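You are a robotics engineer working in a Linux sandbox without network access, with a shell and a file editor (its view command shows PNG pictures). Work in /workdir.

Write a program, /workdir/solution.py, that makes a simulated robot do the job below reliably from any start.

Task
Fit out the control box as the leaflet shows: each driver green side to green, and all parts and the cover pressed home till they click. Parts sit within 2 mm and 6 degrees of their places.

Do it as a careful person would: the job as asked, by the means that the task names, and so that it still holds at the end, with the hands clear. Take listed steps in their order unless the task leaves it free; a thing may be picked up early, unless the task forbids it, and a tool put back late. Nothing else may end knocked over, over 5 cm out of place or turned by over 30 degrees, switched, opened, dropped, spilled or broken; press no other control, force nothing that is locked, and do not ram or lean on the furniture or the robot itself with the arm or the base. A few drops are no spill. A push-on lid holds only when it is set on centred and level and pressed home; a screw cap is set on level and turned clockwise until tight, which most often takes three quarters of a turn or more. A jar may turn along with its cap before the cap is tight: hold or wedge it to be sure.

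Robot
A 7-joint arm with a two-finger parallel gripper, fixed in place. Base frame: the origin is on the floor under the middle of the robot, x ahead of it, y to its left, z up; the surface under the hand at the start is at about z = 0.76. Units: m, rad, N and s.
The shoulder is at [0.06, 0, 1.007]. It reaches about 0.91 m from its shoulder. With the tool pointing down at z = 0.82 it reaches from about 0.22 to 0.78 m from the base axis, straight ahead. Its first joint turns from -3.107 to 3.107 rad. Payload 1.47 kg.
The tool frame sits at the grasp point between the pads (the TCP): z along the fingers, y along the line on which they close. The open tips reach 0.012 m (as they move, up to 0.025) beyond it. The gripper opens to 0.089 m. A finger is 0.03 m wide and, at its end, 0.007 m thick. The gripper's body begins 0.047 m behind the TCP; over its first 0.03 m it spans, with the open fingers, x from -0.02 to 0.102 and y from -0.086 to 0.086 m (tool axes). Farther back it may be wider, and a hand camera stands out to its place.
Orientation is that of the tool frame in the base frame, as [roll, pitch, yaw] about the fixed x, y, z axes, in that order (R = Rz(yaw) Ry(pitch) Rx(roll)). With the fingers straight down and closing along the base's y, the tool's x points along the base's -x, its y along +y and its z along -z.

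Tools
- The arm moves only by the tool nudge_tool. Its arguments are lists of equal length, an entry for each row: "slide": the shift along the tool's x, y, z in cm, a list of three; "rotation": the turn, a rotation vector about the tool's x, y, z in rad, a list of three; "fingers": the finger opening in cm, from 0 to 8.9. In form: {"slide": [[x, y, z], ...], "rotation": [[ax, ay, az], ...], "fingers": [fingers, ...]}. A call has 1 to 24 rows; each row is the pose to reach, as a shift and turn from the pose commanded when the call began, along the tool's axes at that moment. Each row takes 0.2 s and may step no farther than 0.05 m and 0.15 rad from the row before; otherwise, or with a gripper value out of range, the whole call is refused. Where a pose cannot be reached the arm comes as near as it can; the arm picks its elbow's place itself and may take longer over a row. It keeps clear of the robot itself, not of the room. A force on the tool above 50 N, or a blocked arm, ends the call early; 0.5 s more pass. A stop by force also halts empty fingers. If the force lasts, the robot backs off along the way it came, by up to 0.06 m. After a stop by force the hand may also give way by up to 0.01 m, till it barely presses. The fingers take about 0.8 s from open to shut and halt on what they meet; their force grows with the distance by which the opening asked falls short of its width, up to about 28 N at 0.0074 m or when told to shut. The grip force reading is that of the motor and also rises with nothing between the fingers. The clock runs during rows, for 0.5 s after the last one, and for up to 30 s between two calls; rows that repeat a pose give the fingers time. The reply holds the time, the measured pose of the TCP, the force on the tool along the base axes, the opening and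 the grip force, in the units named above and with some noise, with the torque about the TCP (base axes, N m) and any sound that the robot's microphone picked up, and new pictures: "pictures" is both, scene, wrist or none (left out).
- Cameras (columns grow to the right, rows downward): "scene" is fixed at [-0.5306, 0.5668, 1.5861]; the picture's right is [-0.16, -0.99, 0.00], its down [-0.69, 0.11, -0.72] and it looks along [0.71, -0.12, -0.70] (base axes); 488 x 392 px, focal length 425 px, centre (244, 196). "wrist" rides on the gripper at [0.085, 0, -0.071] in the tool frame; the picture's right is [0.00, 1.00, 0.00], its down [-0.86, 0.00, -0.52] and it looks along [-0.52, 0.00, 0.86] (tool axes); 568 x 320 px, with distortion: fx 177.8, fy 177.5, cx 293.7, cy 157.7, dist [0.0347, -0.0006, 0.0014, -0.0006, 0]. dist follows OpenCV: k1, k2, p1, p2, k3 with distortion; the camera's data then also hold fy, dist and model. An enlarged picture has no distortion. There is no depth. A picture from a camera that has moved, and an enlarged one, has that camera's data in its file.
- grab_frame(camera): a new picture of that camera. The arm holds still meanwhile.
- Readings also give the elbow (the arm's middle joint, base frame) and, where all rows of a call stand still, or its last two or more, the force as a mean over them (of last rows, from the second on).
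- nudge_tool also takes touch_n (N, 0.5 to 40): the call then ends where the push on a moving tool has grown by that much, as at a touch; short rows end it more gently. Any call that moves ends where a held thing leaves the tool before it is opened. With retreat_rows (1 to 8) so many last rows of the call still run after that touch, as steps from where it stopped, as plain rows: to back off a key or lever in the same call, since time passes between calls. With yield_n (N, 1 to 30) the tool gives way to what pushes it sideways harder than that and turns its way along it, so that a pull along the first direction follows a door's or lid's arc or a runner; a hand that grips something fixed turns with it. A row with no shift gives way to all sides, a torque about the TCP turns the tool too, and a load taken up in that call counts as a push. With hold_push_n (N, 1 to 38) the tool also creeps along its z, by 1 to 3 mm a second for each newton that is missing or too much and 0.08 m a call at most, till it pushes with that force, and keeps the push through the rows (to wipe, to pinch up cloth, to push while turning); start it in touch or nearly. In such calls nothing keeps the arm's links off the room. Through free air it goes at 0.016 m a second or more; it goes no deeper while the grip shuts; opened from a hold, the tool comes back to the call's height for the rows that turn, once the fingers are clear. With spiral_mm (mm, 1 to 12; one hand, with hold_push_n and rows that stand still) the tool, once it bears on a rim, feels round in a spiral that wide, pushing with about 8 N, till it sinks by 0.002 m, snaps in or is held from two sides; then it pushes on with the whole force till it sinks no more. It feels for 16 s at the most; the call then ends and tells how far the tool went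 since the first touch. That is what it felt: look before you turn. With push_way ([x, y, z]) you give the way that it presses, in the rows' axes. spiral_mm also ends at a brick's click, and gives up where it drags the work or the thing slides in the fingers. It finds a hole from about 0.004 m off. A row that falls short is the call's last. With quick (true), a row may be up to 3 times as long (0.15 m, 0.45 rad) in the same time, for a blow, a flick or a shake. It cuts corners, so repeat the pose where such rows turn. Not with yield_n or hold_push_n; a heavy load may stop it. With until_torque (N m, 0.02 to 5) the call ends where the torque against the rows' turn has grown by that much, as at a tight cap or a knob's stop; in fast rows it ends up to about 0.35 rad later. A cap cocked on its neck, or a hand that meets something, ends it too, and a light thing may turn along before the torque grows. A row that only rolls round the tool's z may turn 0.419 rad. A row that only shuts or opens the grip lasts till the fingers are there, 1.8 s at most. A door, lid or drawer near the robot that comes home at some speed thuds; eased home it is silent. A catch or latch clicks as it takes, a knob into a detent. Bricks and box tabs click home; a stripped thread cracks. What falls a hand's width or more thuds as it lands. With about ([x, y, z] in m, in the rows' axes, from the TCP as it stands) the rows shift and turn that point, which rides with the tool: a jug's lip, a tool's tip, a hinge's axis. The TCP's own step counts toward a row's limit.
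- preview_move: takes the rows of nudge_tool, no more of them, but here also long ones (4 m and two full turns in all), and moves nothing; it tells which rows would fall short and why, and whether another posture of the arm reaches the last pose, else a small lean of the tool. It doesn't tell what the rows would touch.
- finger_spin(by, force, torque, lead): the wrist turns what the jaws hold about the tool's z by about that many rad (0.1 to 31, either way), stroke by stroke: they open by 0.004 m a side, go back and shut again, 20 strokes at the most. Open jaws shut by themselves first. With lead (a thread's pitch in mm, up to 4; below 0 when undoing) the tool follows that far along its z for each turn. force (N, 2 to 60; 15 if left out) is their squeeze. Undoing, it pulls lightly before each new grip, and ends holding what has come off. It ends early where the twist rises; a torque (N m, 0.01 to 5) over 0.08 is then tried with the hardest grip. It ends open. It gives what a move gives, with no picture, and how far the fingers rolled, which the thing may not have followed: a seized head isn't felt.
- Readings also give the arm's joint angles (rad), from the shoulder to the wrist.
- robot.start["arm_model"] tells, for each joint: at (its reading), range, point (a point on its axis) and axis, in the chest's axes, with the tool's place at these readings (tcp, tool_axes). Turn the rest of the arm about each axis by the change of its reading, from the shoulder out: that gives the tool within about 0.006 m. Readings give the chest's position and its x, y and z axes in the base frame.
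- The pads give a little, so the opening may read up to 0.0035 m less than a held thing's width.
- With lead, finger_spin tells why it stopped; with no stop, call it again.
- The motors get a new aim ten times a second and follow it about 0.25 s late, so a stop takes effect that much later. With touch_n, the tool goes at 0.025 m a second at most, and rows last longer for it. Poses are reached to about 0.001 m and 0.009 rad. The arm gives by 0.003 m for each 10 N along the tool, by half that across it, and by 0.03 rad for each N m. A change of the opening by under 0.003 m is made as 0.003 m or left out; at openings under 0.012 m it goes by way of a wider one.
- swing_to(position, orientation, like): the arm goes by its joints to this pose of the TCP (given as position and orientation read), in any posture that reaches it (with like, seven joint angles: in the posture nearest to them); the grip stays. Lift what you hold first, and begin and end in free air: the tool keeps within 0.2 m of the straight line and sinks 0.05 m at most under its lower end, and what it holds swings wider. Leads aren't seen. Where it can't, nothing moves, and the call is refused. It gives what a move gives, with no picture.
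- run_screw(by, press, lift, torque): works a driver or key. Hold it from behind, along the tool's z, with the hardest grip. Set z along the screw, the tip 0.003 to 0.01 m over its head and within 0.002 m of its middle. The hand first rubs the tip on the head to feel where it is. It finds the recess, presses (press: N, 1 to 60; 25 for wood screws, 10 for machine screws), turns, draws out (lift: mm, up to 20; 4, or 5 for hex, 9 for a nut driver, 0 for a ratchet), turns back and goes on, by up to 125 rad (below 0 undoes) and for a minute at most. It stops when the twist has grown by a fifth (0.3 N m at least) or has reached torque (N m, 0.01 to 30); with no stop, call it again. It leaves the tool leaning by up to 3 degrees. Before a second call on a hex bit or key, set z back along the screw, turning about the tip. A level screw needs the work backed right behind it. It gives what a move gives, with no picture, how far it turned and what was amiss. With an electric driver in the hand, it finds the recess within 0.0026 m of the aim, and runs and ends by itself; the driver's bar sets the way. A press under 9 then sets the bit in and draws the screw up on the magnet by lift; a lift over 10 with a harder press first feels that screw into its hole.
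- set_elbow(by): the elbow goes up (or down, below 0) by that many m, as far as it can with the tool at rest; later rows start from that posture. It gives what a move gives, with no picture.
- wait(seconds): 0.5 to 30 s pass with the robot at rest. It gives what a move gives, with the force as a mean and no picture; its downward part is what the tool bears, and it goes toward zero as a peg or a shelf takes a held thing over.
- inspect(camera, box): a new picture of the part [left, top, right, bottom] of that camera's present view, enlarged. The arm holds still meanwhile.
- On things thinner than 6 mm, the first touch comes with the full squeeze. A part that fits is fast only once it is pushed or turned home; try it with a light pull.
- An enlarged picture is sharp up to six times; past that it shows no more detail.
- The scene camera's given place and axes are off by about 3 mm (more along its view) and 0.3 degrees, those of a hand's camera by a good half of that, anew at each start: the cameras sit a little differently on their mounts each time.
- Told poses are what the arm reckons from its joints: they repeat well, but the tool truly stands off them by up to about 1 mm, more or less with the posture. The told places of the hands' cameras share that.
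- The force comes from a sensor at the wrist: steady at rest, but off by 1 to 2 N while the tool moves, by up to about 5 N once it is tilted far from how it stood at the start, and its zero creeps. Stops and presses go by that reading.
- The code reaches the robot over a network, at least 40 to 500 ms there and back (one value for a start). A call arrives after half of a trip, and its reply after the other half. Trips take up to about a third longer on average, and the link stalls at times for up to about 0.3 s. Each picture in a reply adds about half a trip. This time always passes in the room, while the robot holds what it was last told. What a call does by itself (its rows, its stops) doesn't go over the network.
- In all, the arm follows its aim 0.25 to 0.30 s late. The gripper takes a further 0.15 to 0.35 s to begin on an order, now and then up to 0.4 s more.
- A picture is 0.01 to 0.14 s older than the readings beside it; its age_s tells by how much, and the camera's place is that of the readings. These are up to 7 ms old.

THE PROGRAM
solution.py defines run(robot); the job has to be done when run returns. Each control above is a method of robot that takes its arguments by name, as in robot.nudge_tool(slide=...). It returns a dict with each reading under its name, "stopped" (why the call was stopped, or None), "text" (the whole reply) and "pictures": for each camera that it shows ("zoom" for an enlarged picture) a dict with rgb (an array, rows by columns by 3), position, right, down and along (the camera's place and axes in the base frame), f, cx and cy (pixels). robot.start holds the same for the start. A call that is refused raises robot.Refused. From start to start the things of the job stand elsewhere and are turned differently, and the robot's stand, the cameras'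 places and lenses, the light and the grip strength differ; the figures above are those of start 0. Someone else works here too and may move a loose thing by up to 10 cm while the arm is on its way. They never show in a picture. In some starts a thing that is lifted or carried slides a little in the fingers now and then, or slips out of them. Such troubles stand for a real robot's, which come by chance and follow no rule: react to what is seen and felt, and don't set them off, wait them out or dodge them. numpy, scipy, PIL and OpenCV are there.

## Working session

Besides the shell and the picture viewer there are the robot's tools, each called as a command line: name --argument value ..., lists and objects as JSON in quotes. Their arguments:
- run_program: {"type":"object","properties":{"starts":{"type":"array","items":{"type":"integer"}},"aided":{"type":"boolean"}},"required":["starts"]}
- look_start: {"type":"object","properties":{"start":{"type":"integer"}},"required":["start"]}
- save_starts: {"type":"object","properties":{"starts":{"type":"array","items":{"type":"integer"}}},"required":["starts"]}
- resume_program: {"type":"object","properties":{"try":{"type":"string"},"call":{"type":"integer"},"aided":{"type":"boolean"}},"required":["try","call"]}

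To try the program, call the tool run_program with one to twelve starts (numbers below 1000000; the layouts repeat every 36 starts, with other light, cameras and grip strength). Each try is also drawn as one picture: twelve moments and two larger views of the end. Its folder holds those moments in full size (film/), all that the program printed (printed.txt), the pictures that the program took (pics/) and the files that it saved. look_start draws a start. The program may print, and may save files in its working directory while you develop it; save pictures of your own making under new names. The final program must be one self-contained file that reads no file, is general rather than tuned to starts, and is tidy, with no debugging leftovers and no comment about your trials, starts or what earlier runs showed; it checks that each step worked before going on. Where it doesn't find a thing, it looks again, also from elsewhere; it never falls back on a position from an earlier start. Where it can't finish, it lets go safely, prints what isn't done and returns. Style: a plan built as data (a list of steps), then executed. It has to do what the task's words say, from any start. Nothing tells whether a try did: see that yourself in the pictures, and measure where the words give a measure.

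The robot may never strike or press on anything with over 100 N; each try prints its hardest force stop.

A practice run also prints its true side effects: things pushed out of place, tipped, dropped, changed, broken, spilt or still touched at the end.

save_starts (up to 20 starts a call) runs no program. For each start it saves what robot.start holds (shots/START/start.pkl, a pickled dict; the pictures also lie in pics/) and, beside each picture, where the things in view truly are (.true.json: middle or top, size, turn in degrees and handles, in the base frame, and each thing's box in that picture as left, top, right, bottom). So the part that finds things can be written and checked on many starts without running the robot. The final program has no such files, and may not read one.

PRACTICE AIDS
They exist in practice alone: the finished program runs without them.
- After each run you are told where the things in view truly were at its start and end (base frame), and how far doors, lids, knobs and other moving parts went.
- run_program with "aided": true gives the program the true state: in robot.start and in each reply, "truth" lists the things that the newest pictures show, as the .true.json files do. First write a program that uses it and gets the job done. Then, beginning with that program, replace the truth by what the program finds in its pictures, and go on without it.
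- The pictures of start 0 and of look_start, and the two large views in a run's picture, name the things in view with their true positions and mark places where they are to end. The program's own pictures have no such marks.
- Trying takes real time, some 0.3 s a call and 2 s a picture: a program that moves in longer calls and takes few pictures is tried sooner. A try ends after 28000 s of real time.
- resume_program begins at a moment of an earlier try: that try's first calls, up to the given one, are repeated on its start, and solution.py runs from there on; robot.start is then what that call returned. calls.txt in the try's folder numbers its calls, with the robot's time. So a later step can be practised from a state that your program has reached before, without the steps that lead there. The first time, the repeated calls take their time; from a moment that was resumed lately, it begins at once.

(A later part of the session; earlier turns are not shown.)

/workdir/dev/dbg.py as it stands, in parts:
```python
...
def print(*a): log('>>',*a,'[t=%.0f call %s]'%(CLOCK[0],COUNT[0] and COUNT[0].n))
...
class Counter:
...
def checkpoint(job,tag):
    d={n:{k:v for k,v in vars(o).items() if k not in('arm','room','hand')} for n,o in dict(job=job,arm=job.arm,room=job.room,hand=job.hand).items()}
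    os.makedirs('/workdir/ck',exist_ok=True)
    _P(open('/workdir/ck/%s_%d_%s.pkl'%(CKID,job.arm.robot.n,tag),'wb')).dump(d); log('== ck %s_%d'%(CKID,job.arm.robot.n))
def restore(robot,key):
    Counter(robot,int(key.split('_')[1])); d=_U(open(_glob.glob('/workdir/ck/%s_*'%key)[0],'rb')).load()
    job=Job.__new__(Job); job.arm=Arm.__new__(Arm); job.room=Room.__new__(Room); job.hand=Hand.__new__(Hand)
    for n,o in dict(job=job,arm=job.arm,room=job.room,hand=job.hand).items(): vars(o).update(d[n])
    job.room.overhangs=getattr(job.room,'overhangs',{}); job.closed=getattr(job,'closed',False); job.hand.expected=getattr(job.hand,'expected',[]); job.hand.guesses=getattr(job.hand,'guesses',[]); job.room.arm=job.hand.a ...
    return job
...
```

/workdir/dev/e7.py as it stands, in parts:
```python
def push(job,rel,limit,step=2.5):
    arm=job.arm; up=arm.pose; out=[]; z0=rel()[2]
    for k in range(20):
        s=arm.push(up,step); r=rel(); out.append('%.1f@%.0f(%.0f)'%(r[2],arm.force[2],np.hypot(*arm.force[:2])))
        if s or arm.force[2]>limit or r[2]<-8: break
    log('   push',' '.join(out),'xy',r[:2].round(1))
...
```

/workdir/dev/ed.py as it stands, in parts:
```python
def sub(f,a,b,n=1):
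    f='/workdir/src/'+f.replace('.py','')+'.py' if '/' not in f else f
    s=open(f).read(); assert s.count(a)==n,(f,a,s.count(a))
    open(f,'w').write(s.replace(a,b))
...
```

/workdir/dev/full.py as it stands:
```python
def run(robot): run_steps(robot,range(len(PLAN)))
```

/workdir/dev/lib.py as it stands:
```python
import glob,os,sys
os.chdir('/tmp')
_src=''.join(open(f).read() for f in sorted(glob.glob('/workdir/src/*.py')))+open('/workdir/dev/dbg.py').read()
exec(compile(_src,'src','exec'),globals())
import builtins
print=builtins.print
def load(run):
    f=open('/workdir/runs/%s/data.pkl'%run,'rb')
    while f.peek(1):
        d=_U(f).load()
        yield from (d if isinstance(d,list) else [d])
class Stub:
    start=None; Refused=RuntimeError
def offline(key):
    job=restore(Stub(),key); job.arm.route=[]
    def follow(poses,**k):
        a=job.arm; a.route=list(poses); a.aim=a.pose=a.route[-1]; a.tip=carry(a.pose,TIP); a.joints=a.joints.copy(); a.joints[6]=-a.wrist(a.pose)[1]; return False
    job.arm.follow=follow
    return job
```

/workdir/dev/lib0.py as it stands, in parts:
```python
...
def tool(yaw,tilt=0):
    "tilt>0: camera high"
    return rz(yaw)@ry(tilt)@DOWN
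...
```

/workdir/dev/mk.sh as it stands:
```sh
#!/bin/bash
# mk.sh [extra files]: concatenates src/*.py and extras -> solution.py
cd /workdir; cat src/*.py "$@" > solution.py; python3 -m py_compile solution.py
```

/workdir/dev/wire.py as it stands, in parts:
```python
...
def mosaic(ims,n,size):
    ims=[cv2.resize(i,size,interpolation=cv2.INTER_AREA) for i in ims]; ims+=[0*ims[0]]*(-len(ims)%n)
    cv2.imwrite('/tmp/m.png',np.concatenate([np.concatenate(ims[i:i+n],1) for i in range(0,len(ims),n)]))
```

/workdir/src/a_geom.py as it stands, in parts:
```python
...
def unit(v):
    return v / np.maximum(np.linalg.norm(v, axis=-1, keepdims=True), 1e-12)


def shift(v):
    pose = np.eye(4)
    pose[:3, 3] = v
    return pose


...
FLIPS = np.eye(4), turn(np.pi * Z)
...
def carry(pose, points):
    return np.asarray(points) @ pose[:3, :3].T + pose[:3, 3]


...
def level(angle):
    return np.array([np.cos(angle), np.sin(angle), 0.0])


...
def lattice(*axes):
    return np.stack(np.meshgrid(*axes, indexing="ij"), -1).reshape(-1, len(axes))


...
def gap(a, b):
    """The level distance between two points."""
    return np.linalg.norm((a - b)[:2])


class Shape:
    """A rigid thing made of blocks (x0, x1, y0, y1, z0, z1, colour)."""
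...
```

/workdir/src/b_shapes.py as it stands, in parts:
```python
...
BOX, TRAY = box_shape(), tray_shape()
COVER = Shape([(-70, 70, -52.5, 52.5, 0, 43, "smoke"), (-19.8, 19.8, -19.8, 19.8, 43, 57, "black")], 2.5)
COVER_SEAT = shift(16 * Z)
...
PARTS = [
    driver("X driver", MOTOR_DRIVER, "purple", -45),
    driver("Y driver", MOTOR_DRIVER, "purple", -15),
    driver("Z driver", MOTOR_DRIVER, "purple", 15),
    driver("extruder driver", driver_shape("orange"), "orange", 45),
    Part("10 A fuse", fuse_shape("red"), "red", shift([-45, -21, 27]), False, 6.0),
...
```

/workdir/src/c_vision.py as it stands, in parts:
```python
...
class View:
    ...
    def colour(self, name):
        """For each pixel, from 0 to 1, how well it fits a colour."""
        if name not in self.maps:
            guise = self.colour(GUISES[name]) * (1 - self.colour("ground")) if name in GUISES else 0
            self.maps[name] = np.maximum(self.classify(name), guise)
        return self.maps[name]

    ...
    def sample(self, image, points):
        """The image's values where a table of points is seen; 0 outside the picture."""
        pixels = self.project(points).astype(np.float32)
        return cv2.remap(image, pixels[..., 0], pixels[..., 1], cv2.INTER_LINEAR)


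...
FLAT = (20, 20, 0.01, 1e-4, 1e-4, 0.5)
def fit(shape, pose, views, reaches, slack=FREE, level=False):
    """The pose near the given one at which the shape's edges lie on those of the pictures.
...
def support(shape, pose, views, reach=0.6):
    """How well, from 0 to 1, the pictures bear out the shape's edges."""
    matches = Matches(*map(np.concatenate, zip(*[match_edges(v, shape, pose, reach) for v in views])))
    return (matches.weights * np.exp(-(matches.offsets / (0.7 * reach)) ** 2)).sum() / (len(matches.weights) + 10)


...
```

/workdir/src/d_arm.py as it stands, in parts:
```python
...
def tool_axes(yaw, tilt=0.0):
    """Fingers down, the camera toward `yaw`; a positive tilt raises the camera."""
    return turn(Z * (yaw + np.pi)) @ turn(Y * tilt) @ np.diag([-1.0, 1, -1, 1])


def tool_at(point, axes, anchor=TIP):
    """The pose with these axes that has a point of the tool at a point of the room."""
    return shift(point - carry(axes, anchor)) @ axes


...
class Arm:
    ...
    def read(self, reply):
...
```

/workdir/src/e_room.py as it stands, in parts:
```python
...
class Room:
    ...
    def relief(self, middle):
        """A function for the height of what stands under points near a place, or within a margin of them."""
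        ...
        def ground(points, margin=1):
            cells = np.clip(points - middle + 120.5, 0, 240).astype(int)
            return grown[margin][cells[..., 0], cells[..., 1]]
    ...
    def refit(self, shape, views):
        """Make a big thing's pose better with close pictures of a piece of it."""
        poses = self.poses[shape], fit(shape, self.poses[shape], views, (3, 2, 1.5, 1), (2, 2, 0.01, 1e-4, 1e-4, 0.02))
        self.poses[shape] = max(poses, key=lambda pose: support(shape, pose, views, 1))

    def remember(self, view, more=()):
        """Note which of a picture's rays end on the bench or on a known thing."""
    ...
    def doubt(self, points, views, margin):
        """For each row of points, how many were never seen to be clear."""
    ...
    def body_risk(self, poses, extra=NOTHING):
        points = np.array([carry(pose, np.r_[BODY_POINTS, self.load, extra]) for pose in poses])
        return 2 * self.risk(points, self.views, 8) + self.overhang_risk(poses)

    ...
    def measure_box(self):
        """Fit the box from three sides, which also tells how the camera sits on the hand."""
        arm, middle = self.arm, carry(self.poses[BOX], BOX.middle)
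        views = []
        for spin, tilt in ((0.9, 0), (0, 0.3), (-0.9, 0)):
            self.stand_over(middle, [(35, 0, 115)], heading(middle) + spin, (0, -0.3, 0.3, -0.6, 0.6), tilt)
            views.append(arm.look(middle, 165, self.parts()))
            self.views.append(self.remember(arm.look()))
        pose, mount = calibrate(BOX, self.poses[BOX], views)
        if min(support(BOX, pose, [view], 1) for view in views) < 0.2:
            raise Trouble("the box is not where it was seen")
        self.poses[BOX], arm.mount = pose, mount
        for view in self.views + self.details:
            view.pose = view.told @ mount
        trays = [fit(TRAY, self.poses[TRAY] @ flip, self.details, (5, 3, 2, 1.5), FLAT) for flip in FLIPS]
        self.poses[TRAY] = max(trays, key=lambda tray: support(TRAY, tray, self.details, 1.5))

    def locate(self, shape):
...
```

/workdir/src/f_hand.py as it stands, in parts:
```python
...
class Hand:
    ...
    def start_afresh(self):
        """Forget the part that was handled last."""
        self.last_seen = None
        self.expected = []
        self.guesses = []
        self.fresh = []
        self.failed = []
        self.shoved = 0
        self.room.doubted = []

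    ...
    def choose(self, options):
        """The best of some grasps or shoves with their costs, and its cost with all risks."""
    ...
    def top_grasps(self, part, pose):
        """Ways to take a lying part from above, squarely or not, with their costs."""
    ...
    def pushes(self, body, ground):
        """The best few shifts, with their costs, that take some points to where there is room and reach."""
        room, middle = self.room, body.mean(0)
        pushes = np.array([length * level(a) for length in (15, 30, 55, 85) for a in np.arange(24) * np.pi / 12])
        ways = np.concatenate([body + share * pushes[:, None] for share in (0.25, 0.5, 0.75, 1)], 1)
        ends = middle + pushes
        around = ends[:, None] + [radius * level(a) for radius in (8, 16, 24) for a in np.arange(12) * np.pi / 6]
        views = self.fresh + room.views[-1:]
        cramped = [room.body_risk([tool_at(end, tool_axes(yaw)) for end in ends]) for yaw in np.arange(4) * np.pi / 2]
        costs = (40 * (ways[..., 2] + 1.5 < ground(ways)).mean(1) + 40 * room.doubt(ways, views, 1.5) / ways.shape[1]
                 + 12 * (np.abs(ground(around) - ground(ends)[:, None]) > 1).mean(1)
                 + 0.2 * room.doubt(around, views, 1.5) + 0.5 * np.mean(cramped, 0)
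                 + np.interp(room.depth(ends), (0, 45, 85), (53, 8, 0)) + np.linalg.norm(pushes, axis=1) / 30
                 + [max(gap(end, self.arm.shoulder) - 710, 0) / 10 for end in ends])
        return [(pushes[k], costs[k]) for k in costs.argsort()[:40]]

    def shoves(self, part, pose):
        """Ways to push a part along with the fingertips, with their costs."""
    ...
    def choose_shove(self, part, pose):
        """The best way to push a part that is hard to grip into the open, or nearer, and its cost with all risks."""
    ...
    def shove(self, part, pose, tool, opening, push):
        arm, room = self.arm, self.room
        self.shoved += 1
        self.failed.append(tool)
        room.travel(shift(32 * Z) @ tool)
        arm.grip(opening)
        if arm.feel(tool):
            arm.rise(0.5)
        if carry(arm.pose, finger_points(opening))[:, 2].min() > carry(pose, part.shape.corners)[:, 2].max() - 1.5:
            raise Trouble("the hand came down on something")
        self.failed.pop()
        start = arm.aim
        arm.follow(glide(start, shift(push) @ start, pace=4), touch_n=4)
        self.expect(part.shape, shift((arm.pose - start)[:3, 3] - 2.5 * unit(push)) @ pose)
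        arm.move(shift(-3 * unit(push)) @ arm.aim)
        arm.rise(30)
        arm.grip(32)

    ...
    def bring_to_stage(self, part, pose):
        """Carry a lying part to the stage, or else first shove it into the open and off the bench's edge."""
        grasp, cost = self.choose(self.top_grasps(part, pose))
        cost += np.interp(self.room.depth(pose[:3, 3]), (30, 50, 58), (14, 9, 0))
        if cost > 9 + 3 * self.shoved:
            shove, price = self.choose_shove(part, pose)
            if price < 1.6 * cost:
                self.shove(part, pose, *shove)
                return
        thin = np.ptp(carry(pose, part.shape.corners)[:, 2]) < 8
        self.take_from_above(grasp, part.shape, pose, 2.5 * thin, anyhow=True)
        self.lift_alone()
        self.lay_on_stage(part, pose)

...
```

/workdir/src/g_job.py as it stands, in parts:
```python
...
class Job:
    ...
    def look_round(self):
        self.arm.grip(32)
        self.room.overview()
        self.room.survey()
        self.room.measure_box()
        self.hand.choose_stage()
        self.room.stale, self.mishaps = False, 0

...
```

```bash
cd /workdir && cat dev/ed.py && python3 - <<'EOF'
exec(open('/workdir/dev/ed.py').read())
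import os
os.chdir('/workdir')
def rep(f,a,b):
    s=open(f).read(); assert s.count(a)==1,(f,a,s.count(a)); open(f,'w').write(s.replace(a,b))
rep('src/b_shapes.py','''COVER = Shape(''','''NEST_TOPS = np.array([lattice(*np.linspace(lo, hi, 9).T[:2], [10]) for lo, hi in zip(TRAY.lo[1:], TRAY.hi[1:])])
COVER = Shape(''')
rep('src/e_room.py','''        trays = [fit(TRAY, self.poses[TRAY] @ flip, self.details, (5, 3, 2, 1.5), FLAT) for flip in FLIPS]
        self.poses[TRAY] = max(trays, key=lambda tray: support(TRAY, tray, self.details, 1.5))
''','''
    def measure_tray(self):
        """Fit the tray to the survey's pictures; the slots in its nests tell which way round it lies."""
        def slots(pose):
            return sum(view.sample(view.colour("edge"), carry(pose, NEST_TOPS)).mean() for view in self.details)

        trays = [fit(TRAY, self.poses[TRAY] @ flip, self.details, (5, 3, 2, 1.5), FLAT) for flip in FLIPS]
        tray = max(trays, key=lambda pose: support(TRAY, pose, self.details, 1.5))
        self.poses[TRAY] = max((tray @ flip for flip in FLIPS), key=slots)
        self.refit(TRAY, self.details)
''')
rep('src/g_job.py','''        self.room.measure_box()
''','''        self.room.measure_box()
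        self.room.measure_tray()
''')
rep('src/f_hand.py','self.shoved = 0','self.shoved = []')
rep('src/f_hand.py','self.shoved += 1','self.shoved.append(carry(pose, part.shape.middle))')
rep('src/f_hand.py','9 + 3 * self.shoved','9 + 3 * len(self.shoved)')
rep('src/f_hand.py','''                 + [max(gap(end, self.arm.shoulder) - 710, 0) / 10 for end in ends])
''','''                 + [max(gap(end, self.arm.shoulder) - 710, 0) / 10 for end in ends]
                 + [sum(3 * np.exp(-(gap(end, been) / 20) ** 2) for been in self.shoved) for end in ends])
''')
rep('src/f_hand.py','that take some points to where there is room and reach.','that take some points to a new place with room and reach.')
rep('dev/dbg.py',"job.room.overhangs=getattr(","job.hand.shoved=job.hand.shoved if isinstance(job.hand.shoved,list) else []; job.room.overhangs=getattr(")
EOF
cat > dev/t3.py <<'EOF'
exec(open('/workdir/dev/lib.py').read())
job=offline('09557_459'); hand,room=job.hand,job.room
D=[d for d in load('064_start276') if d.get('kind')=='pose' and gap(d['result'][1][:3,3],[703,281,0])<2]
pose=D[0]['result'][1]; part=PARTS[4]
hand.fresh=[room.remember(v,[(part.shape,pose)]) for v in D[0]['views']]
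hand.shoved=[np.array([686,243,760.]),np.array([703,242,760.])]
for k in range(8):
    g,c=hand.choose(hand.top_grasps(part,pose))
    s,p=hand.choose_shove(part,pose)
    print(pose[:3,3].round(0),'grasp %.1f'%c,'shove %.1f'%p,s.push.round(0),s.tool[:3,2].round(2),s.opening)
    if c<9+3*len(hand.shoved) or p>1.6*c: break
    hand.shoved.append(carry(pose,part.shape.middle)); pose=shift(s.push-2.5*unit(s.push))@pose
EOF
python3 dev/t3.py
```

```text
def sub(f,a,b,n=1):
    f='/workdir/src/'+f.replace('.py','')+'.py' if '/' not in f else f
    s=open(f).read(); assert s.count(a)==n,(f,a,s.count(a))
    open(f,'w').write(s.replace(a,b))
def between(f,a,b,new):
    f='/workdir/src/'+f.replace('.py','')+'.py' if '/' not in f else f
    s=open(f).read(); i=s.index(a); j=s.index(b,i+1) if b else len(s)
    open(f,'w').write(s[:i]+new+s[j:])
[703. 281. 761.] grasp inf shove 7.5 [ 0. 18.  0.] [ 0.  0. -1.] 0
[703. 296. 761.] grasp inf shove 7.9 [ 0. 18.  0.] [ 0.  0. -1.] 0
[703. 311. 761.] grasp inf shove 10.5 [ 0. 18.  0.] [ 0.39  0.   -0.92] 9
[703. 326. 761.] grasp inf shove 23.2 [-5. 17.  0.] [ 0.38  0.1  -0.92] 9
[699. 341. 761.] grasp 29.7 shove 54.7 [-17.   5.   0.] [ 0.08  0.29 -0.96] 0
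```

```bash
cd /workdir && cat > dev/t3.py <<'EOF'
exec(open('/workdir/dev/lib.py').read())
job=offline('09557_459'); hand,room=job.hand,job.room
D=[d for d in load('064_start276') if d.get('kind')=='pose' and gap(d['result'][1][:3,3],[703,281,0])<2]
pose=D[0]['result'][1]; part=PARTS[4]
hand.fresh=[room.remember(v,[(part.shape,pose)]) for v in D[0]['views']]
body = carry(pose, part.shape.edge_points[::len(part.shape.edge_points) // 40]); ground=room.relief(pose[:3,3]); middle=body.mean(0)
pushes = np.array([length * level(a) for a in np.radians([-90,-75,-60,-45,0,45,60,75,90]) for length in (15, 30, 55, 85) ])
ways = np.concatenate([body + share * pushes[:, None] for share in (0.25, 0.5, 0.75, 1)], 1)
ends = middle + pushes
around = ends[:, None] + [radius * level(a) for radius in (8, 16, 24) for a in np.arange(12) * np.pi / 6]
views = hand.fresh + room.views[-1:]
cramped = [room.body_risk([tool_at(end, tool_axes(yaw)) for end in ends]) for yaw in np.arange(4) * np.pi / 2]
T=np.array([40 * (ways[..., 2] + 1.5 < ground(ways)).mean(1) , 40 * room.doubt(ways, views, 1.5) / ways.shape[1], 12 * (np.abs(ground(around) - ground(ends)[:, None]) > 1).mean(1), 0.2 * room.doubt(around, views, 1.5) , 0.5 * np.mean(cramped, 0), np.linalg.norm(pushes, axis=1) / 30,[max(gap(end, job.arm.shoulder) - 710, 0) / 10 for end in ends]]).T
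S=list(hand.shoves(part,pose))
for p,t in zip(pushes,T):
    c=[c for s,c in S if gap(s.push-2.5*unit(s.push),p)<1]
    print(p[:2].round(0),t.round(1),'%.1f'%t.sum(),len(c),'%.1f'%min(c) if c else '')
v=room.views[-1]; im=(v.rgb[...,::-1]*255).clip(0,255).astype(np.uint8)
cv2.imwrite('/tmp/m.png',cv2.resize(np.concatenate([im,np.repeat(np.uint8(v.clear*255)[...,None],3,2)]),None,fx=1.5,fy=1.5))
EOF
python3 dev/t3.py
```

```text
[  0. -15.] [0.  0.  2.7 0.  0.1 0.5 0. ] 3.3 34 6.9
[  0. -30.] [0.  0.  2.7 0.  0.  1.  0. ] 3.7 34 7.5
[  0. -55.] [0.  0.  2.7 0.  0.  1.8 0. ] 4.5 34 8.3
[  0. -85.] [0.  0.  2.7 0.2 0.  2.8 0. ] 5.7 34 9.5
[  4. -14.] [0.  0.  1.3 0.  0.  0.5 0. ] 1.8 6 7.3
[  8. -29.] [0. 0. 1. 0. 0. 1. 0.] 2.0 6 7.9
[ 14. -53.] [0.  0.  0.  0.  1.5 1.8 0. ] 3.3 6 9.8
[ 22. -82.] [0.  0.  0.  0.  1.  2.8 0. ] 3.8 6 11.1
[  8. -13.] [0.  0.  1.  0.  0.6 0.5 0. ] 2.1 0 
[ 15. -26.] [0.  0.  0.  0.  1.3 1.  0. ] 2.3 0 
[ 28. -48.] [0.  0.  0.  0.  1.5 1.8 0. ] 3.4 0 
[ 43. -74.] [0.  0.  0.  0.  0.4 2.8 0.5] 3.8 0 
[ 11. -11.] [0.  0.  0.3 0.  1.  0.5 0. ] 1.8 0 
[ 21. -21.] [0.  0.  0.  0.  0.  1.  0.2] 1.2 0 
[ 39. -39.] [0.  0.  0.  0.  0.3 1.8 1.2] 3.4 0 
[ 60. -60.] [0.  0.  0.  0.8 1.7 2.8 2.6] 7.9 0 
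[15.  0.] [0.  0.  0.  0.  0.5 0.5 0.4] 1.4 0 
[30.  0.] [0.  0.  0.  0.4 0.7 1.  1.8] 3.9 0 
[55.  0.] [0.  6.  0.  3.8 6.3 1.8 4.1] 22.2 0 
[85.  0.] [ 0.  19.9  0.   7.2 13.   2.8  6.9] 49.8 0 
[11. 11.] [0.  0.  0.3 0.  1.2 0.5 0.4] 2.4 0 
[21. 21.] [0.  0.  0.  0.4 3.  1.  1.8] 6.2 0 
[39. 39.] [ 0.   6.   0.   3.8 14.3  1.8  4.1] 30.2 0 
[60. 60.] [ 0.  19.3  0.   7.2 33.6  2.8  7. ] 69.8 0 
[ 8. 13.] [0.  0.  1.  0.  1.5 0.5 0.2] 3.2 0 
[15. 26.] [0.  0.  0.  0.  2.5 1.  1.4] 4.9 0 
[28. 48.] [0.  2.9 0.  2.6 8.3 1.8 3.5] 19.1 0 
[43. 74.] [ 0.  15.9  0.   6.6 48.7  2.8  6. ] 80.0 0 
[ 4. 14.] [0.  0.  1.3 0.  1.5 0.5 0. ] 3.3 6 8.0
[ 8. 29.] [0.  0.  1.  0.  1.5 1.  0.9] 4.4 6 9.4
[14. 53.] [0.  0.  0.  0.7 8.  1.8 2.5] 13.1 6 18.7
[22. 82.] [ 0.   6.   0.   3.8 52.6  2.8  4.6] 69.8 0 
[ 0. 15.] [0.  0.  2.7 0.  1.5 0.5 0. ] 4.7 34 7.0
[ 0. 30.] [0.  0.  2.7 0.  1.5 1.  0.2] 5.4 34 8.0
[ 0. 55.] [ 0.   0.   1.   0.  10.2  1.8  1.3] 14.3 0 
[ 0. 85.] [ 0.   0.   0.   0.6 60.9  2.8  2.8] 67.1 0 
```

View /tmp/m.png

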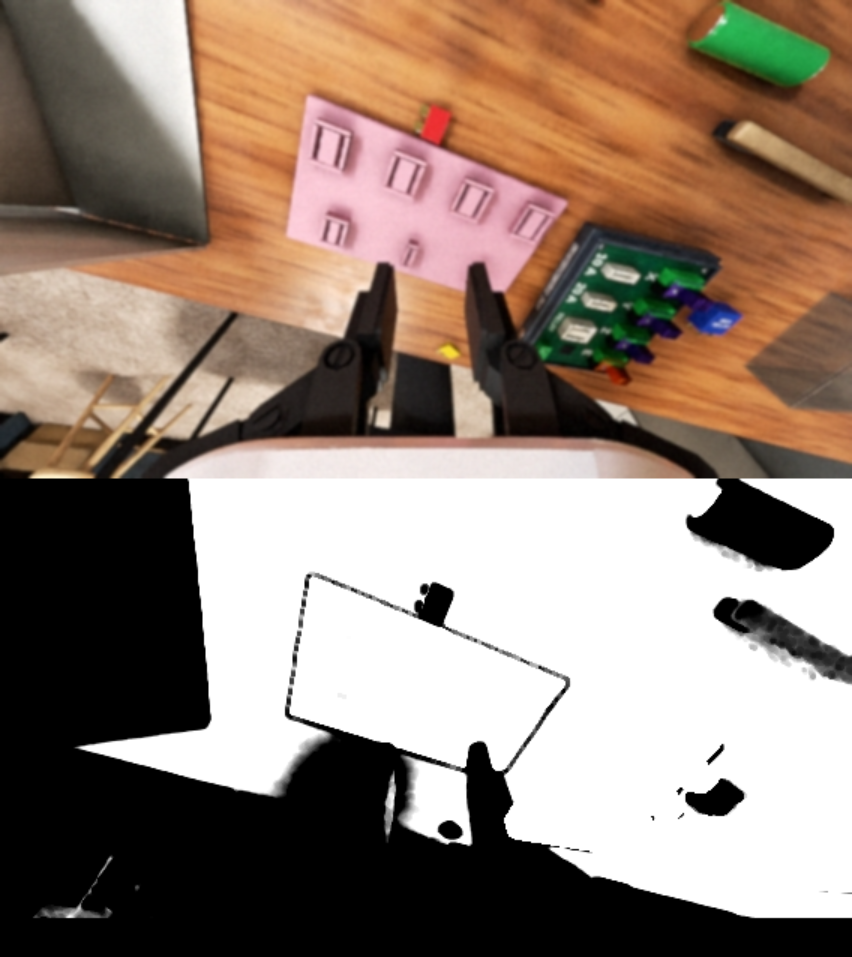

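```bash
cd /workdir && python3 - <<'EOF'
exec(open('/workdir/dev/ed.py').read())
sub('f_hand','+ 12 * (np.abs(ground(around)','+ 12 * (1 + len(self.shoved)) * (np.abs(ground(around)')
EOF
cat > dev/t3.py <<'EOF'
exec(open('/workdir/dev/lib.py').read())
job=offline('09557_459'); hand,room=job.hand,job.room
for y,pre in ((247,1),(281,0),(281,2),(296,3)):
  D=[d for d in load('064_start276') if d.get('kind')=='pose' and gap(d['result'][1][:3,3],[703,y,0])<2]
  pose=D[0]['result'][1]; part=PARTS[4]
  hand.fresh=[room.remember(v,[(part.shape,pose)]) for v in D[0]['views']]
  hand.shoved=[np.array([686,243,760.]),np.array([703,242,760.]),np.array([703,276,760.])][:pre]
  print()
  for k in range(8):
    g,c=hand.choose(hand.top_grasps(part,pose))
    if c<9+3*len(hand.shoved): print(pose[:3,3].round(0),'grasp %.1f'%c); break
    s,p=hand.choose_shove(part,pose)
    print(pose[:3,3].round(0),'grasp %.1f'%c,'shove %.1f'%p,s.push.round(0),s.tool[:3,2].round(2),s.opening)
    if p>1.6*c: break
    hand.shoved.append(carry(pose,part.shape.middle)); pose=shift(s.push-2.5*unit(s.push))@pose
EOF
python3 dev/t3.py
```

```text
[703. 247. 762.] grasp 13.1 shove 9.1 [  8. -31.   0.] [-0.08  0.29 -0.96] 0
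[711. 218. 762.] grasp 12.7

[703. 281. 761.] grasp inf shove 7.4 [ 0. 18.  0.] [ 0.  0. -1.] 0
[703. 296. 761.] grasp inf shove 10.7 [ 15. -56.   0.] [ 0.38  0.1  -0.92] 0
[717. 243. 761.] grasp 4.7

[703. 281. 761.] grasp inf shove 12.0 [ 23. -85.   0.] [ 0.38  0.1  -0.92] 0
[725. 199. 761.] grasp 22.9 shove 4.1 [ 12. -12.   0.] [ 0.28  0.28 -0.92] 9
[735. 188. 761.] grasp 44.2 shove 8.9 [ 12. -12.   0.] [ 0.  0. -1.] 9
[746. 178. 761.] grasp 61.2 shove 36.2 [ 23. -23.   0.] [ 0.  0. -1.] 9
[767. 157. 761.] grasp 63.9 shove 64.2 [-12. -12.   0.] [ 0.48  0.48 -0.73] 0
[757. 146. 761.] grasp 61.5 shove 63.5 [-23. -23.   0.] [ 0.21  0.21 -0.96] 9
[735. 125. 761.] grasp 61.5 shove 62.5 [-17.  -5.   0.] [ 0.29  0.08 -0.96] 9
[721. 121. 761.] grasp 61.5 shove 62.7 [-8. 31.  0.] [ 0.  0. -1.] 9

[703. 296. 762.] grasp inf shove 11.4 [ 23. -85.   0.] [ 0.38  0.1  -0.92] 0
[725. 214. 762.] grasp 25.8 shove 4.0 [  9. -15.   0.] [ 0.  0. -1.] 0
[733. 201. 762.] grasp 46.0 shove 12.1 [ 12. -12.   0.] [ 0.  0. -1.] 0
[743. 190. 762.] grasp 62.5 shove 39.2 [ 12. -12.   0.] [ 0.  0. -1.] 0
[754. 180. 762.] grasp 61.3 shove 63.1 [-23. -23.   0.] [ 0.21  0.21 -0.96] 9
[733. 159. 762.] grasp 61.3 shove 62.5 [-18.   0.   0.] [ 0.3  -0.   -0.96] 9
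[718. 159. 762.] grasp 61.3 shove 59.8 [ 16. -28.   0.] [ 0.  0. -1.] 0
[733. 133. 762.] grasp 61.3 shove 61.9 [15. -9.  0.] [ 0.  0. -1.] 9
```

```bash
cd /workdir && sed -n 1,94p src/a_geom.py; cat src/d_arm.py
```

```text
"""Fit out the control box: four drivers, two fuses, the relay and the cover.

The parts lie on their sides. Each one is carried to a clear spot at the bench's
front edge, gripped there from the side, turned upright, lined up over its socket
with the wrist camera and pressed home. Lengths are in mm, angles in rad, and a
pose is a 4 x 4 matrix in the base frame.
"""
import re
from collections import namedtuple
from contextlib import suppress
from functools import lru_cache
from itertools import combinations, product

import cv2
import numpy as np
from numpy.lib.stride_tricks import sliding_window_view
from scipy.spatial import ConvexHull
from scipy.spatial.transform import Rotation

BENCH = 760.0
X, Y, Z = np.eye(3)
AROUND = 0 * X, X, -X, Y, -Y


class Trouble(Exception):
    """A step did not go as planned and may be tried again."""


class NoRoom(Trouble):
    """The hand can't get to a place."""


# ---------------------------------------------------------------- geometry

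def unit(v):
    return v / np.maximum(np.linalg.norm(v, axis=-1, keepdims=True), 1e-12)


def shift(v):
    pose = np.eye(4)
    pose[:3, 3] = v
    return pose


def turn(v):
    pose = np.eye(4)
    pose[:3, :3] = cv2.Rodrigues(np.asarray(v, float))[0]
    return pose


FLIPS = np.eye(4), turn(np.pi * Z)


def turn_about(point, v):
    return shift(point) @ turn(v) @ shift(-point)


def turn_onto(a, b):
    """The shortest turn that takes one direction onto another, as a vector."""
    return unit(np.cross(a, b)) * np.arccos(np.clip(a @ b, -1, 1))


def inverse(pose):
    return np.linalg.inv(pose)


def carry(pose, points):
    return np.asarray(points) @ pose[:3, :3].T + pose[:3, 3]


def turn_vector(pose):
    return Rotation.from_matrix(pose[:3, :3]).as_rotvec()


def heading(v):
    return np.arctan2(v[1], v[0])


def level(angle):
    return np.array([np.cos(angle), np.sin(angle), 0.0])


def wrap(angle, period=2 * np.pi):
    return (angle + period / 2) % period - period / 2


def axes_of(pose):
    return shift(-pose[:3, 3]) @ pose


def lattice(*axes):
    return np.stack(np.meshgrid(*axes, indexing="ij"), -1).reshape(-1, len(axes))




# ---------------------------------------------------------------- the arm

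CAMERA = np.array([85.0, 0.0, -71.0])
TIP = np.array([0.0, 0.0, 24.7])
WRIST = np.array([0.0, 0.0, -247.0])
WRIST_OFFSET = 76.0
UPPER_ARM, FOREARM = 297.7, 351.0
REACH = 645.0
PALM_SLOPE = 0.75  # Rays that point farther down in the picture than this meet the hand's body.
FIRM, LIMIT = 34.0, 46.0  # The force that seats what has clicked, and the most that is used to make it click.
NOTHING = np.zeros((0, 3))


def tool_axes(yaw, tilt=0.0):
    """Fingers down, the camera toward `yaw`; a positive tilt raises the camera."""
    return turn(Z * (yaw + np.pi)) @ turn(Y * tilt) @ np.diag([-1.0, 1, -1, 1])


def tool_at(point, axes, anchor=TIP):
    """The pose with these axes that has a point of the tool at a point of the room."""
    return shift(point - carry(axes, anchor)) @ axes


def tilt_of(pose):
    return np.arccos(np.clip(-pose[2, 2], -1, 1))


def finger_points(opening):
    """Points on the outline of the fingers' ends."""
    tips = lattice(np.linspace(-15, 15, 9), opening / 2 + np.array([0, 3.5, 7]), [TIP[2]])
    backs = [lattice(np.linspace(-15, 15, count), [opening / 2 + thick], [z])
             for z, thick, count in ((14, 8, 7), (0, 15, 3))]
    one = np.concatenate([tips, *backs])
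    return np.r_[one, one * [1, -1, 1]]


def swept_points(opening):
    """Points around the space that the fingers' ends pass through as they shut."""
    ys = np.linspace(-1, 1, 13)
    sides = [lattice([-15, 15], ys * (opening / 2 + thick), [z]) for z, thick in ((20, 7.3), (14, 8), (7, 11), (0, 15))]
    return np.concatenate([lattice(np.linspace(-15, 15, 11), ys * (opening / 2 + 7), [TIP[2]]), *sides])


def fingers_shape(opening):
    half = opening / 2
    return Shape([block for side in (-1, 1) for block in (
        (-15, 15, side * half, side * (half + 7), -30, TIP[2], "black"),
        (-15, 15, side * half, side * (half + 15), -40, 5, "black"))], 50)


def girdle(half_x, half_y, z):
    """Points on a rounded rectangle across the tool."""
    ways = np.array([level(angle) for angle in np.arange(12) * np.pi / 6])
    return np.sign(ways) * np.abs(ways) ** 0.6 * [half_x, half_y, 0] + z * Z


# The hand's outline: its knuckles, the block on its back, the camera, and its body up to the wrist.
BODY_POINTS = np.concatenate([
    lattice([-14, 14], [-42, 42], [-22]), lattice([-8, 8], [-71, 71], [-50]),
    lattice([-60], [-20, 20], [-81, -120]), lattice([76, 110], [-17, 17], [-64, -92]), [[55, 0, -100]],
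    girdle(26, 54, -45), girdle(33, 56, -85), girdle(40, 54, -125), girdle(43, 52, -165),
    girdle(48, 48, -205), girdle(62, 62, -245)])


def filled_in(points, span):
    """Points close together on all the short lines between some points."""
    lines = np.concatenate([np.linspace(a, b, 6) for a, b in combinations(points, 2) if np.linalg.norm(a - b) < span])
    return lines[np.unique(lines // 12, axis=0, return_index=True)[1]]


SKIN = filled_in(np.r_[BODY_POINTS, finger_points(26)], 58)


def glide(start, goal, spin=None, pace=30.0):
    """Poses that take the fingertips straight to the goal, turning by `spin` about the vertical."""
    if spin is None:
        spin = wrap(heading(goal[:3, 1]) - heading(start[:3, 1]))
    rest = turn_vector(inverse(start) @ turn(-spin * Z) @ goal)
    first, last = carry(start, TIP), carry(goal, TIP)
    angle = abs(spin) + np.linalg.norm(rest)
    count = int(max((np.linalg.norm(last - first) + 25 * angle) / pace, angle / 0.125)) + 1
    return [tool_at(first + s * (last - first), turn(s * spin * Z) @ axes_of(start) @ turn(s * rest))
            for s in np.arange(1, count + 1) / count]


class Arm:
    """The robot's controls in mm, with the newest readings."""

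    def __init__(self, robot):
        self.robot = robot
        start = robot.start
        model, chest = start["arm_model"], np.array(start["chest axes"])
        self.hinges = 1000 * (start["chest position"] + model["point"] @ chest), model["axis"] @ chest
        self.shoulder = self.hinges[0][1]
        self.opening = 89.0
        self.clicks = 0
        self.read(start)
        self.first_pose, self.first_joints = self.pose, self.joints
        self.lens = start["pictures"]["wrist"]
        self.camera = inverse(self.pose) @ camera_pose(self.lens)
        self.mount, self.gain = np.eye(4), 1.0

    def read(self, reply):
        self.pose = shift(1000 * np.array(reply["position"]))
        self.pose[:3, :3] = Rotation.from_euler("xyz", reply["orientation"]).as_matrix()
        self.aim = self.pose
        self.tip = carry(self.pose, TIP)
        self.joints = np.array(reply["joint angles"])
        self.width = 1000 * reply["gripper_width"]
        self.force = np.array(reply.get("mean force", reply["contact_force"]))
        self.clicks += bool(re.search("heard:.*(snap|click)", reply["text"]))
        return reply["stopped"]

    def look(self, point=None, size=0.0, others=()):
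        """A picture of the wrist camera: all of it, or `size` mm high around a point."""
        half = middle = whole = np.array(self.lens["rgb"].shape[1::-1]) / 2
        if point is not None:
            seen = carry(inverse(self.pose @ self.camera), point)
            slope = np.clip(seen[:2] / max(seen[2], 1), -2, 2)
            bulge = 1 + self.lens["dist"][0] * slope @ slope
            half = whole * np.clip(size * self.lens["f"] / max(seen[2], 1) / (2 * whole[1]), 0.15, 1)
            middle = (self.lens["cx"], self.lens["cy"]) + self.lens["f"] * bulge * slope
            middle = np.clip(middle, half, 2 * whole - half)
        reply = self.robot.inspect(camera="wrist", box=[int(v) for v in (*(middle - half), *(middle + half))])
        return View(reply["pictures"]["zoom"], self.pose @ self.camera, self.mount, self.gain, others)

    def set_gain(self):
        """Make the bench's wood look as bright as the colour classes expect."""
        view = self.look()
        wood = view.brightness[view.colour("tan") > 0.5]
        if len(wood) > 3000:
            self.gain *= 0.66 / np.median(wood)

    def nudge(self, poses, pressing=False, **options):
        """One call's rows; tells whether a force that was to be expected ended it."""
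        steps = [inverse(self.aim) @ pose for pose in poses]
        stopped = self.read(self.robot.nudge_tool(
            slide=[(s[:3, 3] / 10).tolist() for s in steps], rotation=[turn_vector(s).tolist() for s in steps],
            fingers=[self.opening / 10] * len(steps), **options))
        miss = inverse(poses[-1]) @ self.pose
        if stopped and not ((pressing or options) and "force" in stopped):
            raise Trouble(stopped.split(";")[0])
        if not stopped and max(np.linalg.norm(miss[:3, 3]), 80 * np.linalg.norm(turn_vector(miss))) > 40:
            raise Trouble("the arm fell short")
        # The joints move in small steps, so after a short move the aim is a better guide than the reading.
        if not stopped and np.linalg.norm(miss[:3, 3]) < 1.2 and np.linalg.norm(steps[-1][:3, 3]) < 40:
            self.aim = moved(poses[-1], 0.3 * np.r_[miss[:3, 3], turn_vector(miss)])
        return bool(stopped)

    def follow(self, poses, **options):
        """Go through the poses; tells whether a force that was to be expected ended it."""
        poses = [self.within_reach(pose) for pose in list(poses) + poses[-1:] * 2]
        while poses:
            rows = [row for a, b in zip([self.aim] + poses, poses[:30]) for row in glide(a, b, pace=45)] + poses[30:]
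            count = 20 if len(rows) > 24 else 24
            if self.nudge(rows[:count], **options):
                return True
            poses = rows[count:]
        return False

    def move(self, goal, pace=30.0):
        self.follow(glide(self.aim, goal, pace=pace))

    def rise(self, by):
        self.move(shift(by * Z) @ self.aim, pace=15)

    def rise_to(self, height):
        if self.tip[2] < BENCH + height:
            self.move(shift(Z * (BENCH + height - self.tip[2])) @ self.aim)

    def lift_elbow(self):
        self.read(self.robot.set_elbow(by=0.2))

    def grip(self, opening):
        self.opening = opening
        self.follow([self.aim] * 2)

    def feel(self, goal, force=3.0):
        """Go straight to the goal, slower toward the end; tells whether a touch came first."""
        length = np.linalg.norm(goal[:3, 3] - self.aim[:3, 3])
        near = shift(unit(self.aim[:3, 3] - goal[:3, 3]) * min(length, 7)) @ goal
        return self.follow(glide(self.aim, near, pace=3.5) + glide(near, goal, pace=1.2), touch_n=force)

    def bear_down(self, upright, zero):
        """Push a little harder, with the tool as it stood and no side force; tells whether the force limit ended it."""
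        lever, force = self.tip - self.shoulder, self.force - zero
        inward = unit(lever * [1, 1, 0]) * lever[2] / gap(self.tip, self.shoulder) * (force[2] > 2)
        righting = turn_about(carry(self.aim, TIP), 0.5 * turn_vector(upright @ inverse(self.pose)))
        goal = shift((2.5 if force[2] < 38 else 1.2) * (inward - Z) + 0.15 * force * [1, 1, 0]) @ righting @ self.aim
        stopped = self.follow([goal], pressing=True)
        self.aim = self.pose if stopped else goal
        return stopped

    def press(self, limit, travel, firm=FIRM, balk=LIMIT):
        """Press down from a touch, then ease off. Tells whether it clicked, and how far the tool sank.

        It ends at the force `limit`, or `firm` after a click, or `balk` if nothing gives, or after `travel` mm.
        """
        upright, zero, clicks = self.pose, self.force * [1, 1, 0], self.clicks
        stopped, top = self.bear_down(upright, zero), self.tip[2]
        for _ in range(40):
            sunk = top - self.tip[2]
            most = min(limit, firm if self.clicks > clicks else balk if sunk < 0.55 else limit)
            if stopped or np.linalg.norm(self.force) > most or sunk > travel:
                break
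            stopped = self.bear_down(upright, zero)
        sunk = top - self.tip[2]
        self.move(self.pose, pace=10)
        return self.clicks > clicks, sunk

    # ------------------------------------------------------------ reach and posture

    def wrist(self, pose):
        """Where the wrist joint would be, counted from the shoulder, and how far the tool would be twisted on it."""
        lever = carry(pose, WRIST) - self.shoulder
        x, y, _ = (unit(lever * [1, 1, 0]) - 0.45 * Z) @ pose[:3, :3]
        twist = np.arctan2(y, x)
        return lever - WRIST_OFFSET * pose[:3, :3] @ level(twist), twist

    def within_reach(self, pose):
        """The pose, drawn level toward the robot if the arm is too short for it."""
        lever = self.wrist(pose)[0]
        excess = np.hypot(*lever[:2]) - np.sqrt(max(REACH ** 2 - lever[2] ** 2, 0))
        return shift(-max(excess, 0) * unit(lever * [1, 1, 0])) @ pose

    def kink(self, pose, lever):
        """How far the fingers point from where the wrist turns over: along the forearm's roll axis, or above it."""
        length = np.linalg.norm(lever)
        droop = np.arccos(min((length ** 2 + FOREARM ** 2 - UPPER_ARM ** 2) / (2 * length * FOREARM), 1)) + 0.22
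        out, aside, up = pose[:3, 2] @ turn(heading(lever) * Z)[:3, :3]
        return np.hypot(aside, max(np.arcsin(lever[2] / length) - droop - np.arctan2(up, out), 0))

    def strain(self, pose):
        """A cost for stretching or folding the arm and twisting or straightening the wrist; over 100 if it can't."""
        lever, twist = self.wrist(pose)
        slack = REACH - np.linalg.norm(lever)
        return (max(31 - slack, 0) / 12 + 100 * max(3 - slack, 0) + 0.08 * twist ** 2 + 10 * max(abs(twist) - 2.5, 0)
                + 25 * max(0.3 - self.kink(pose, lever), 0) + max(190 - np.linalg.norm(lever), 0) / 5)

    def spin_to(self, goal):
        """The turn about the vertical that reaches the goal without running the wrist into its stop."""
        (here, now), (there, then) = self.wrist(self.pose), self.wrist(goal)
        if abs(now + self.joints[6]) > 4.5:
            now -= 2 * np.pi * np.sign(now)
        return then - now + wrap(heading(there) - heading(here))

    def pose_at(self, joints):
        pose = self.first_pose
        for point, axis, angle in reversed(list(zip(*self.hinges, joints - self.first_joints))):
            pose = turn_about(point, angle * axis) @ pose
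        return pose

    def untangle(self):
        """If the shoulder or the wrist has turned over, draw the hand back and up and set them right."""
        base, roll, bend = self.joints[[0, 4, 5]]
        bearing = heading(self.wrist(self.pose)[0])
        if abs(wrap(base - bearing)) < 1.7 and abs(roll) < (1.4 if bend < 0 else 2.7):
            return
        for reach, height in ((gap(self.tip, self.shoulder) - 30, 100), (430, 300)):
            point = self.shoulder * [1, 1, 0] + reach * level(heading(self.tip - self.shoulder))
            with suppress(Trouble):
                self.move(tool_at(point + Z * max(BENCH + height, self.tip[2]), axes_of(self.pose)))
        usual = np.array([bearing, 0.1, 0, 1.4, 0, 1.64, 0])
        for joints in np.linspace(self.joints, usual, 2 + int(np.abs(usual - self.joints).max() / 0.4))[1:]:
            pose = self.pose_at(joints)
            if self.read(self.robot.swing_to(position=(pose[:3, 3] / 1000).tolist(), like=joints.tolist(),
                                             orientation=Rotation.from_matrix(pose[:3, :3]).as_euler("xyz").tolist())):
                raise Trouble("the arm was stopped")
```

```bash
cd /workdir && cat > dev/lint.py <<'EOF'
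import ast,re,glob,collections
s=''.join(open(f).read() for f in sorted(glob.glob('/workdir/src/*.py')))
t=ast.parse(s)
for i,l in enumerate(s.split('\n'),1):
    if len(l)>120 or l!=l.rstrip(): print('line',i,len(l))
loads=collections.Counter(); stores=collections.Counter()
for n in ast.walk(t):
    if isinstance(n,ast.Name): (loads if isinstance(n.ctx,ast.Load) else stores)[n.id]+=1
    if isinstance(n,ast.Attribute): (loads if isinstance(n.ctx,ast.Load) else stores)[n.attr]+=1
    if isinstance(n,(ast.FunctionDef,ast.ClassDef)): stores[n.name]+=1
    if isinstance(n,ast.alias): stores[n.asname or n.name]+=1
print('unused',[k for k in stores if not loads[k]])
for f in ast.walk(t):
    if isinstance(f,ast.FunctionDef):
        L={n.id for n in ast.walk(f) if isinstance(n,ast.Name) and isinstance(n.ctx,ast.Load)}
        S={n.id for n in ast.walk(f) if isinstance(n,ast.Name) and not isinstance(n.ctx,ast.Load)}|{a.arg for a in f.args.args}
        if S-L-{'_','self'}: print(f.name,S-L-{'_','self'})
print([l.strip() for l in s.split('\n') if re.search(r'open\(|trial|debug|start \d|TODO|pickle|truth',l)])
EOF
python3 dev/lint.py
```

```text
unused ['run', '__init__', '_']
[]
```

```bash
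cd /workdir && bash dev/mk.sh && cp solution.py old/clean_065.py && bash dev/mk.sh dev/dbg.py dev/full.py && rm -rf runs/04*/pics runs/05*/pics runs/064*/pics
```

```text
(no output)
```

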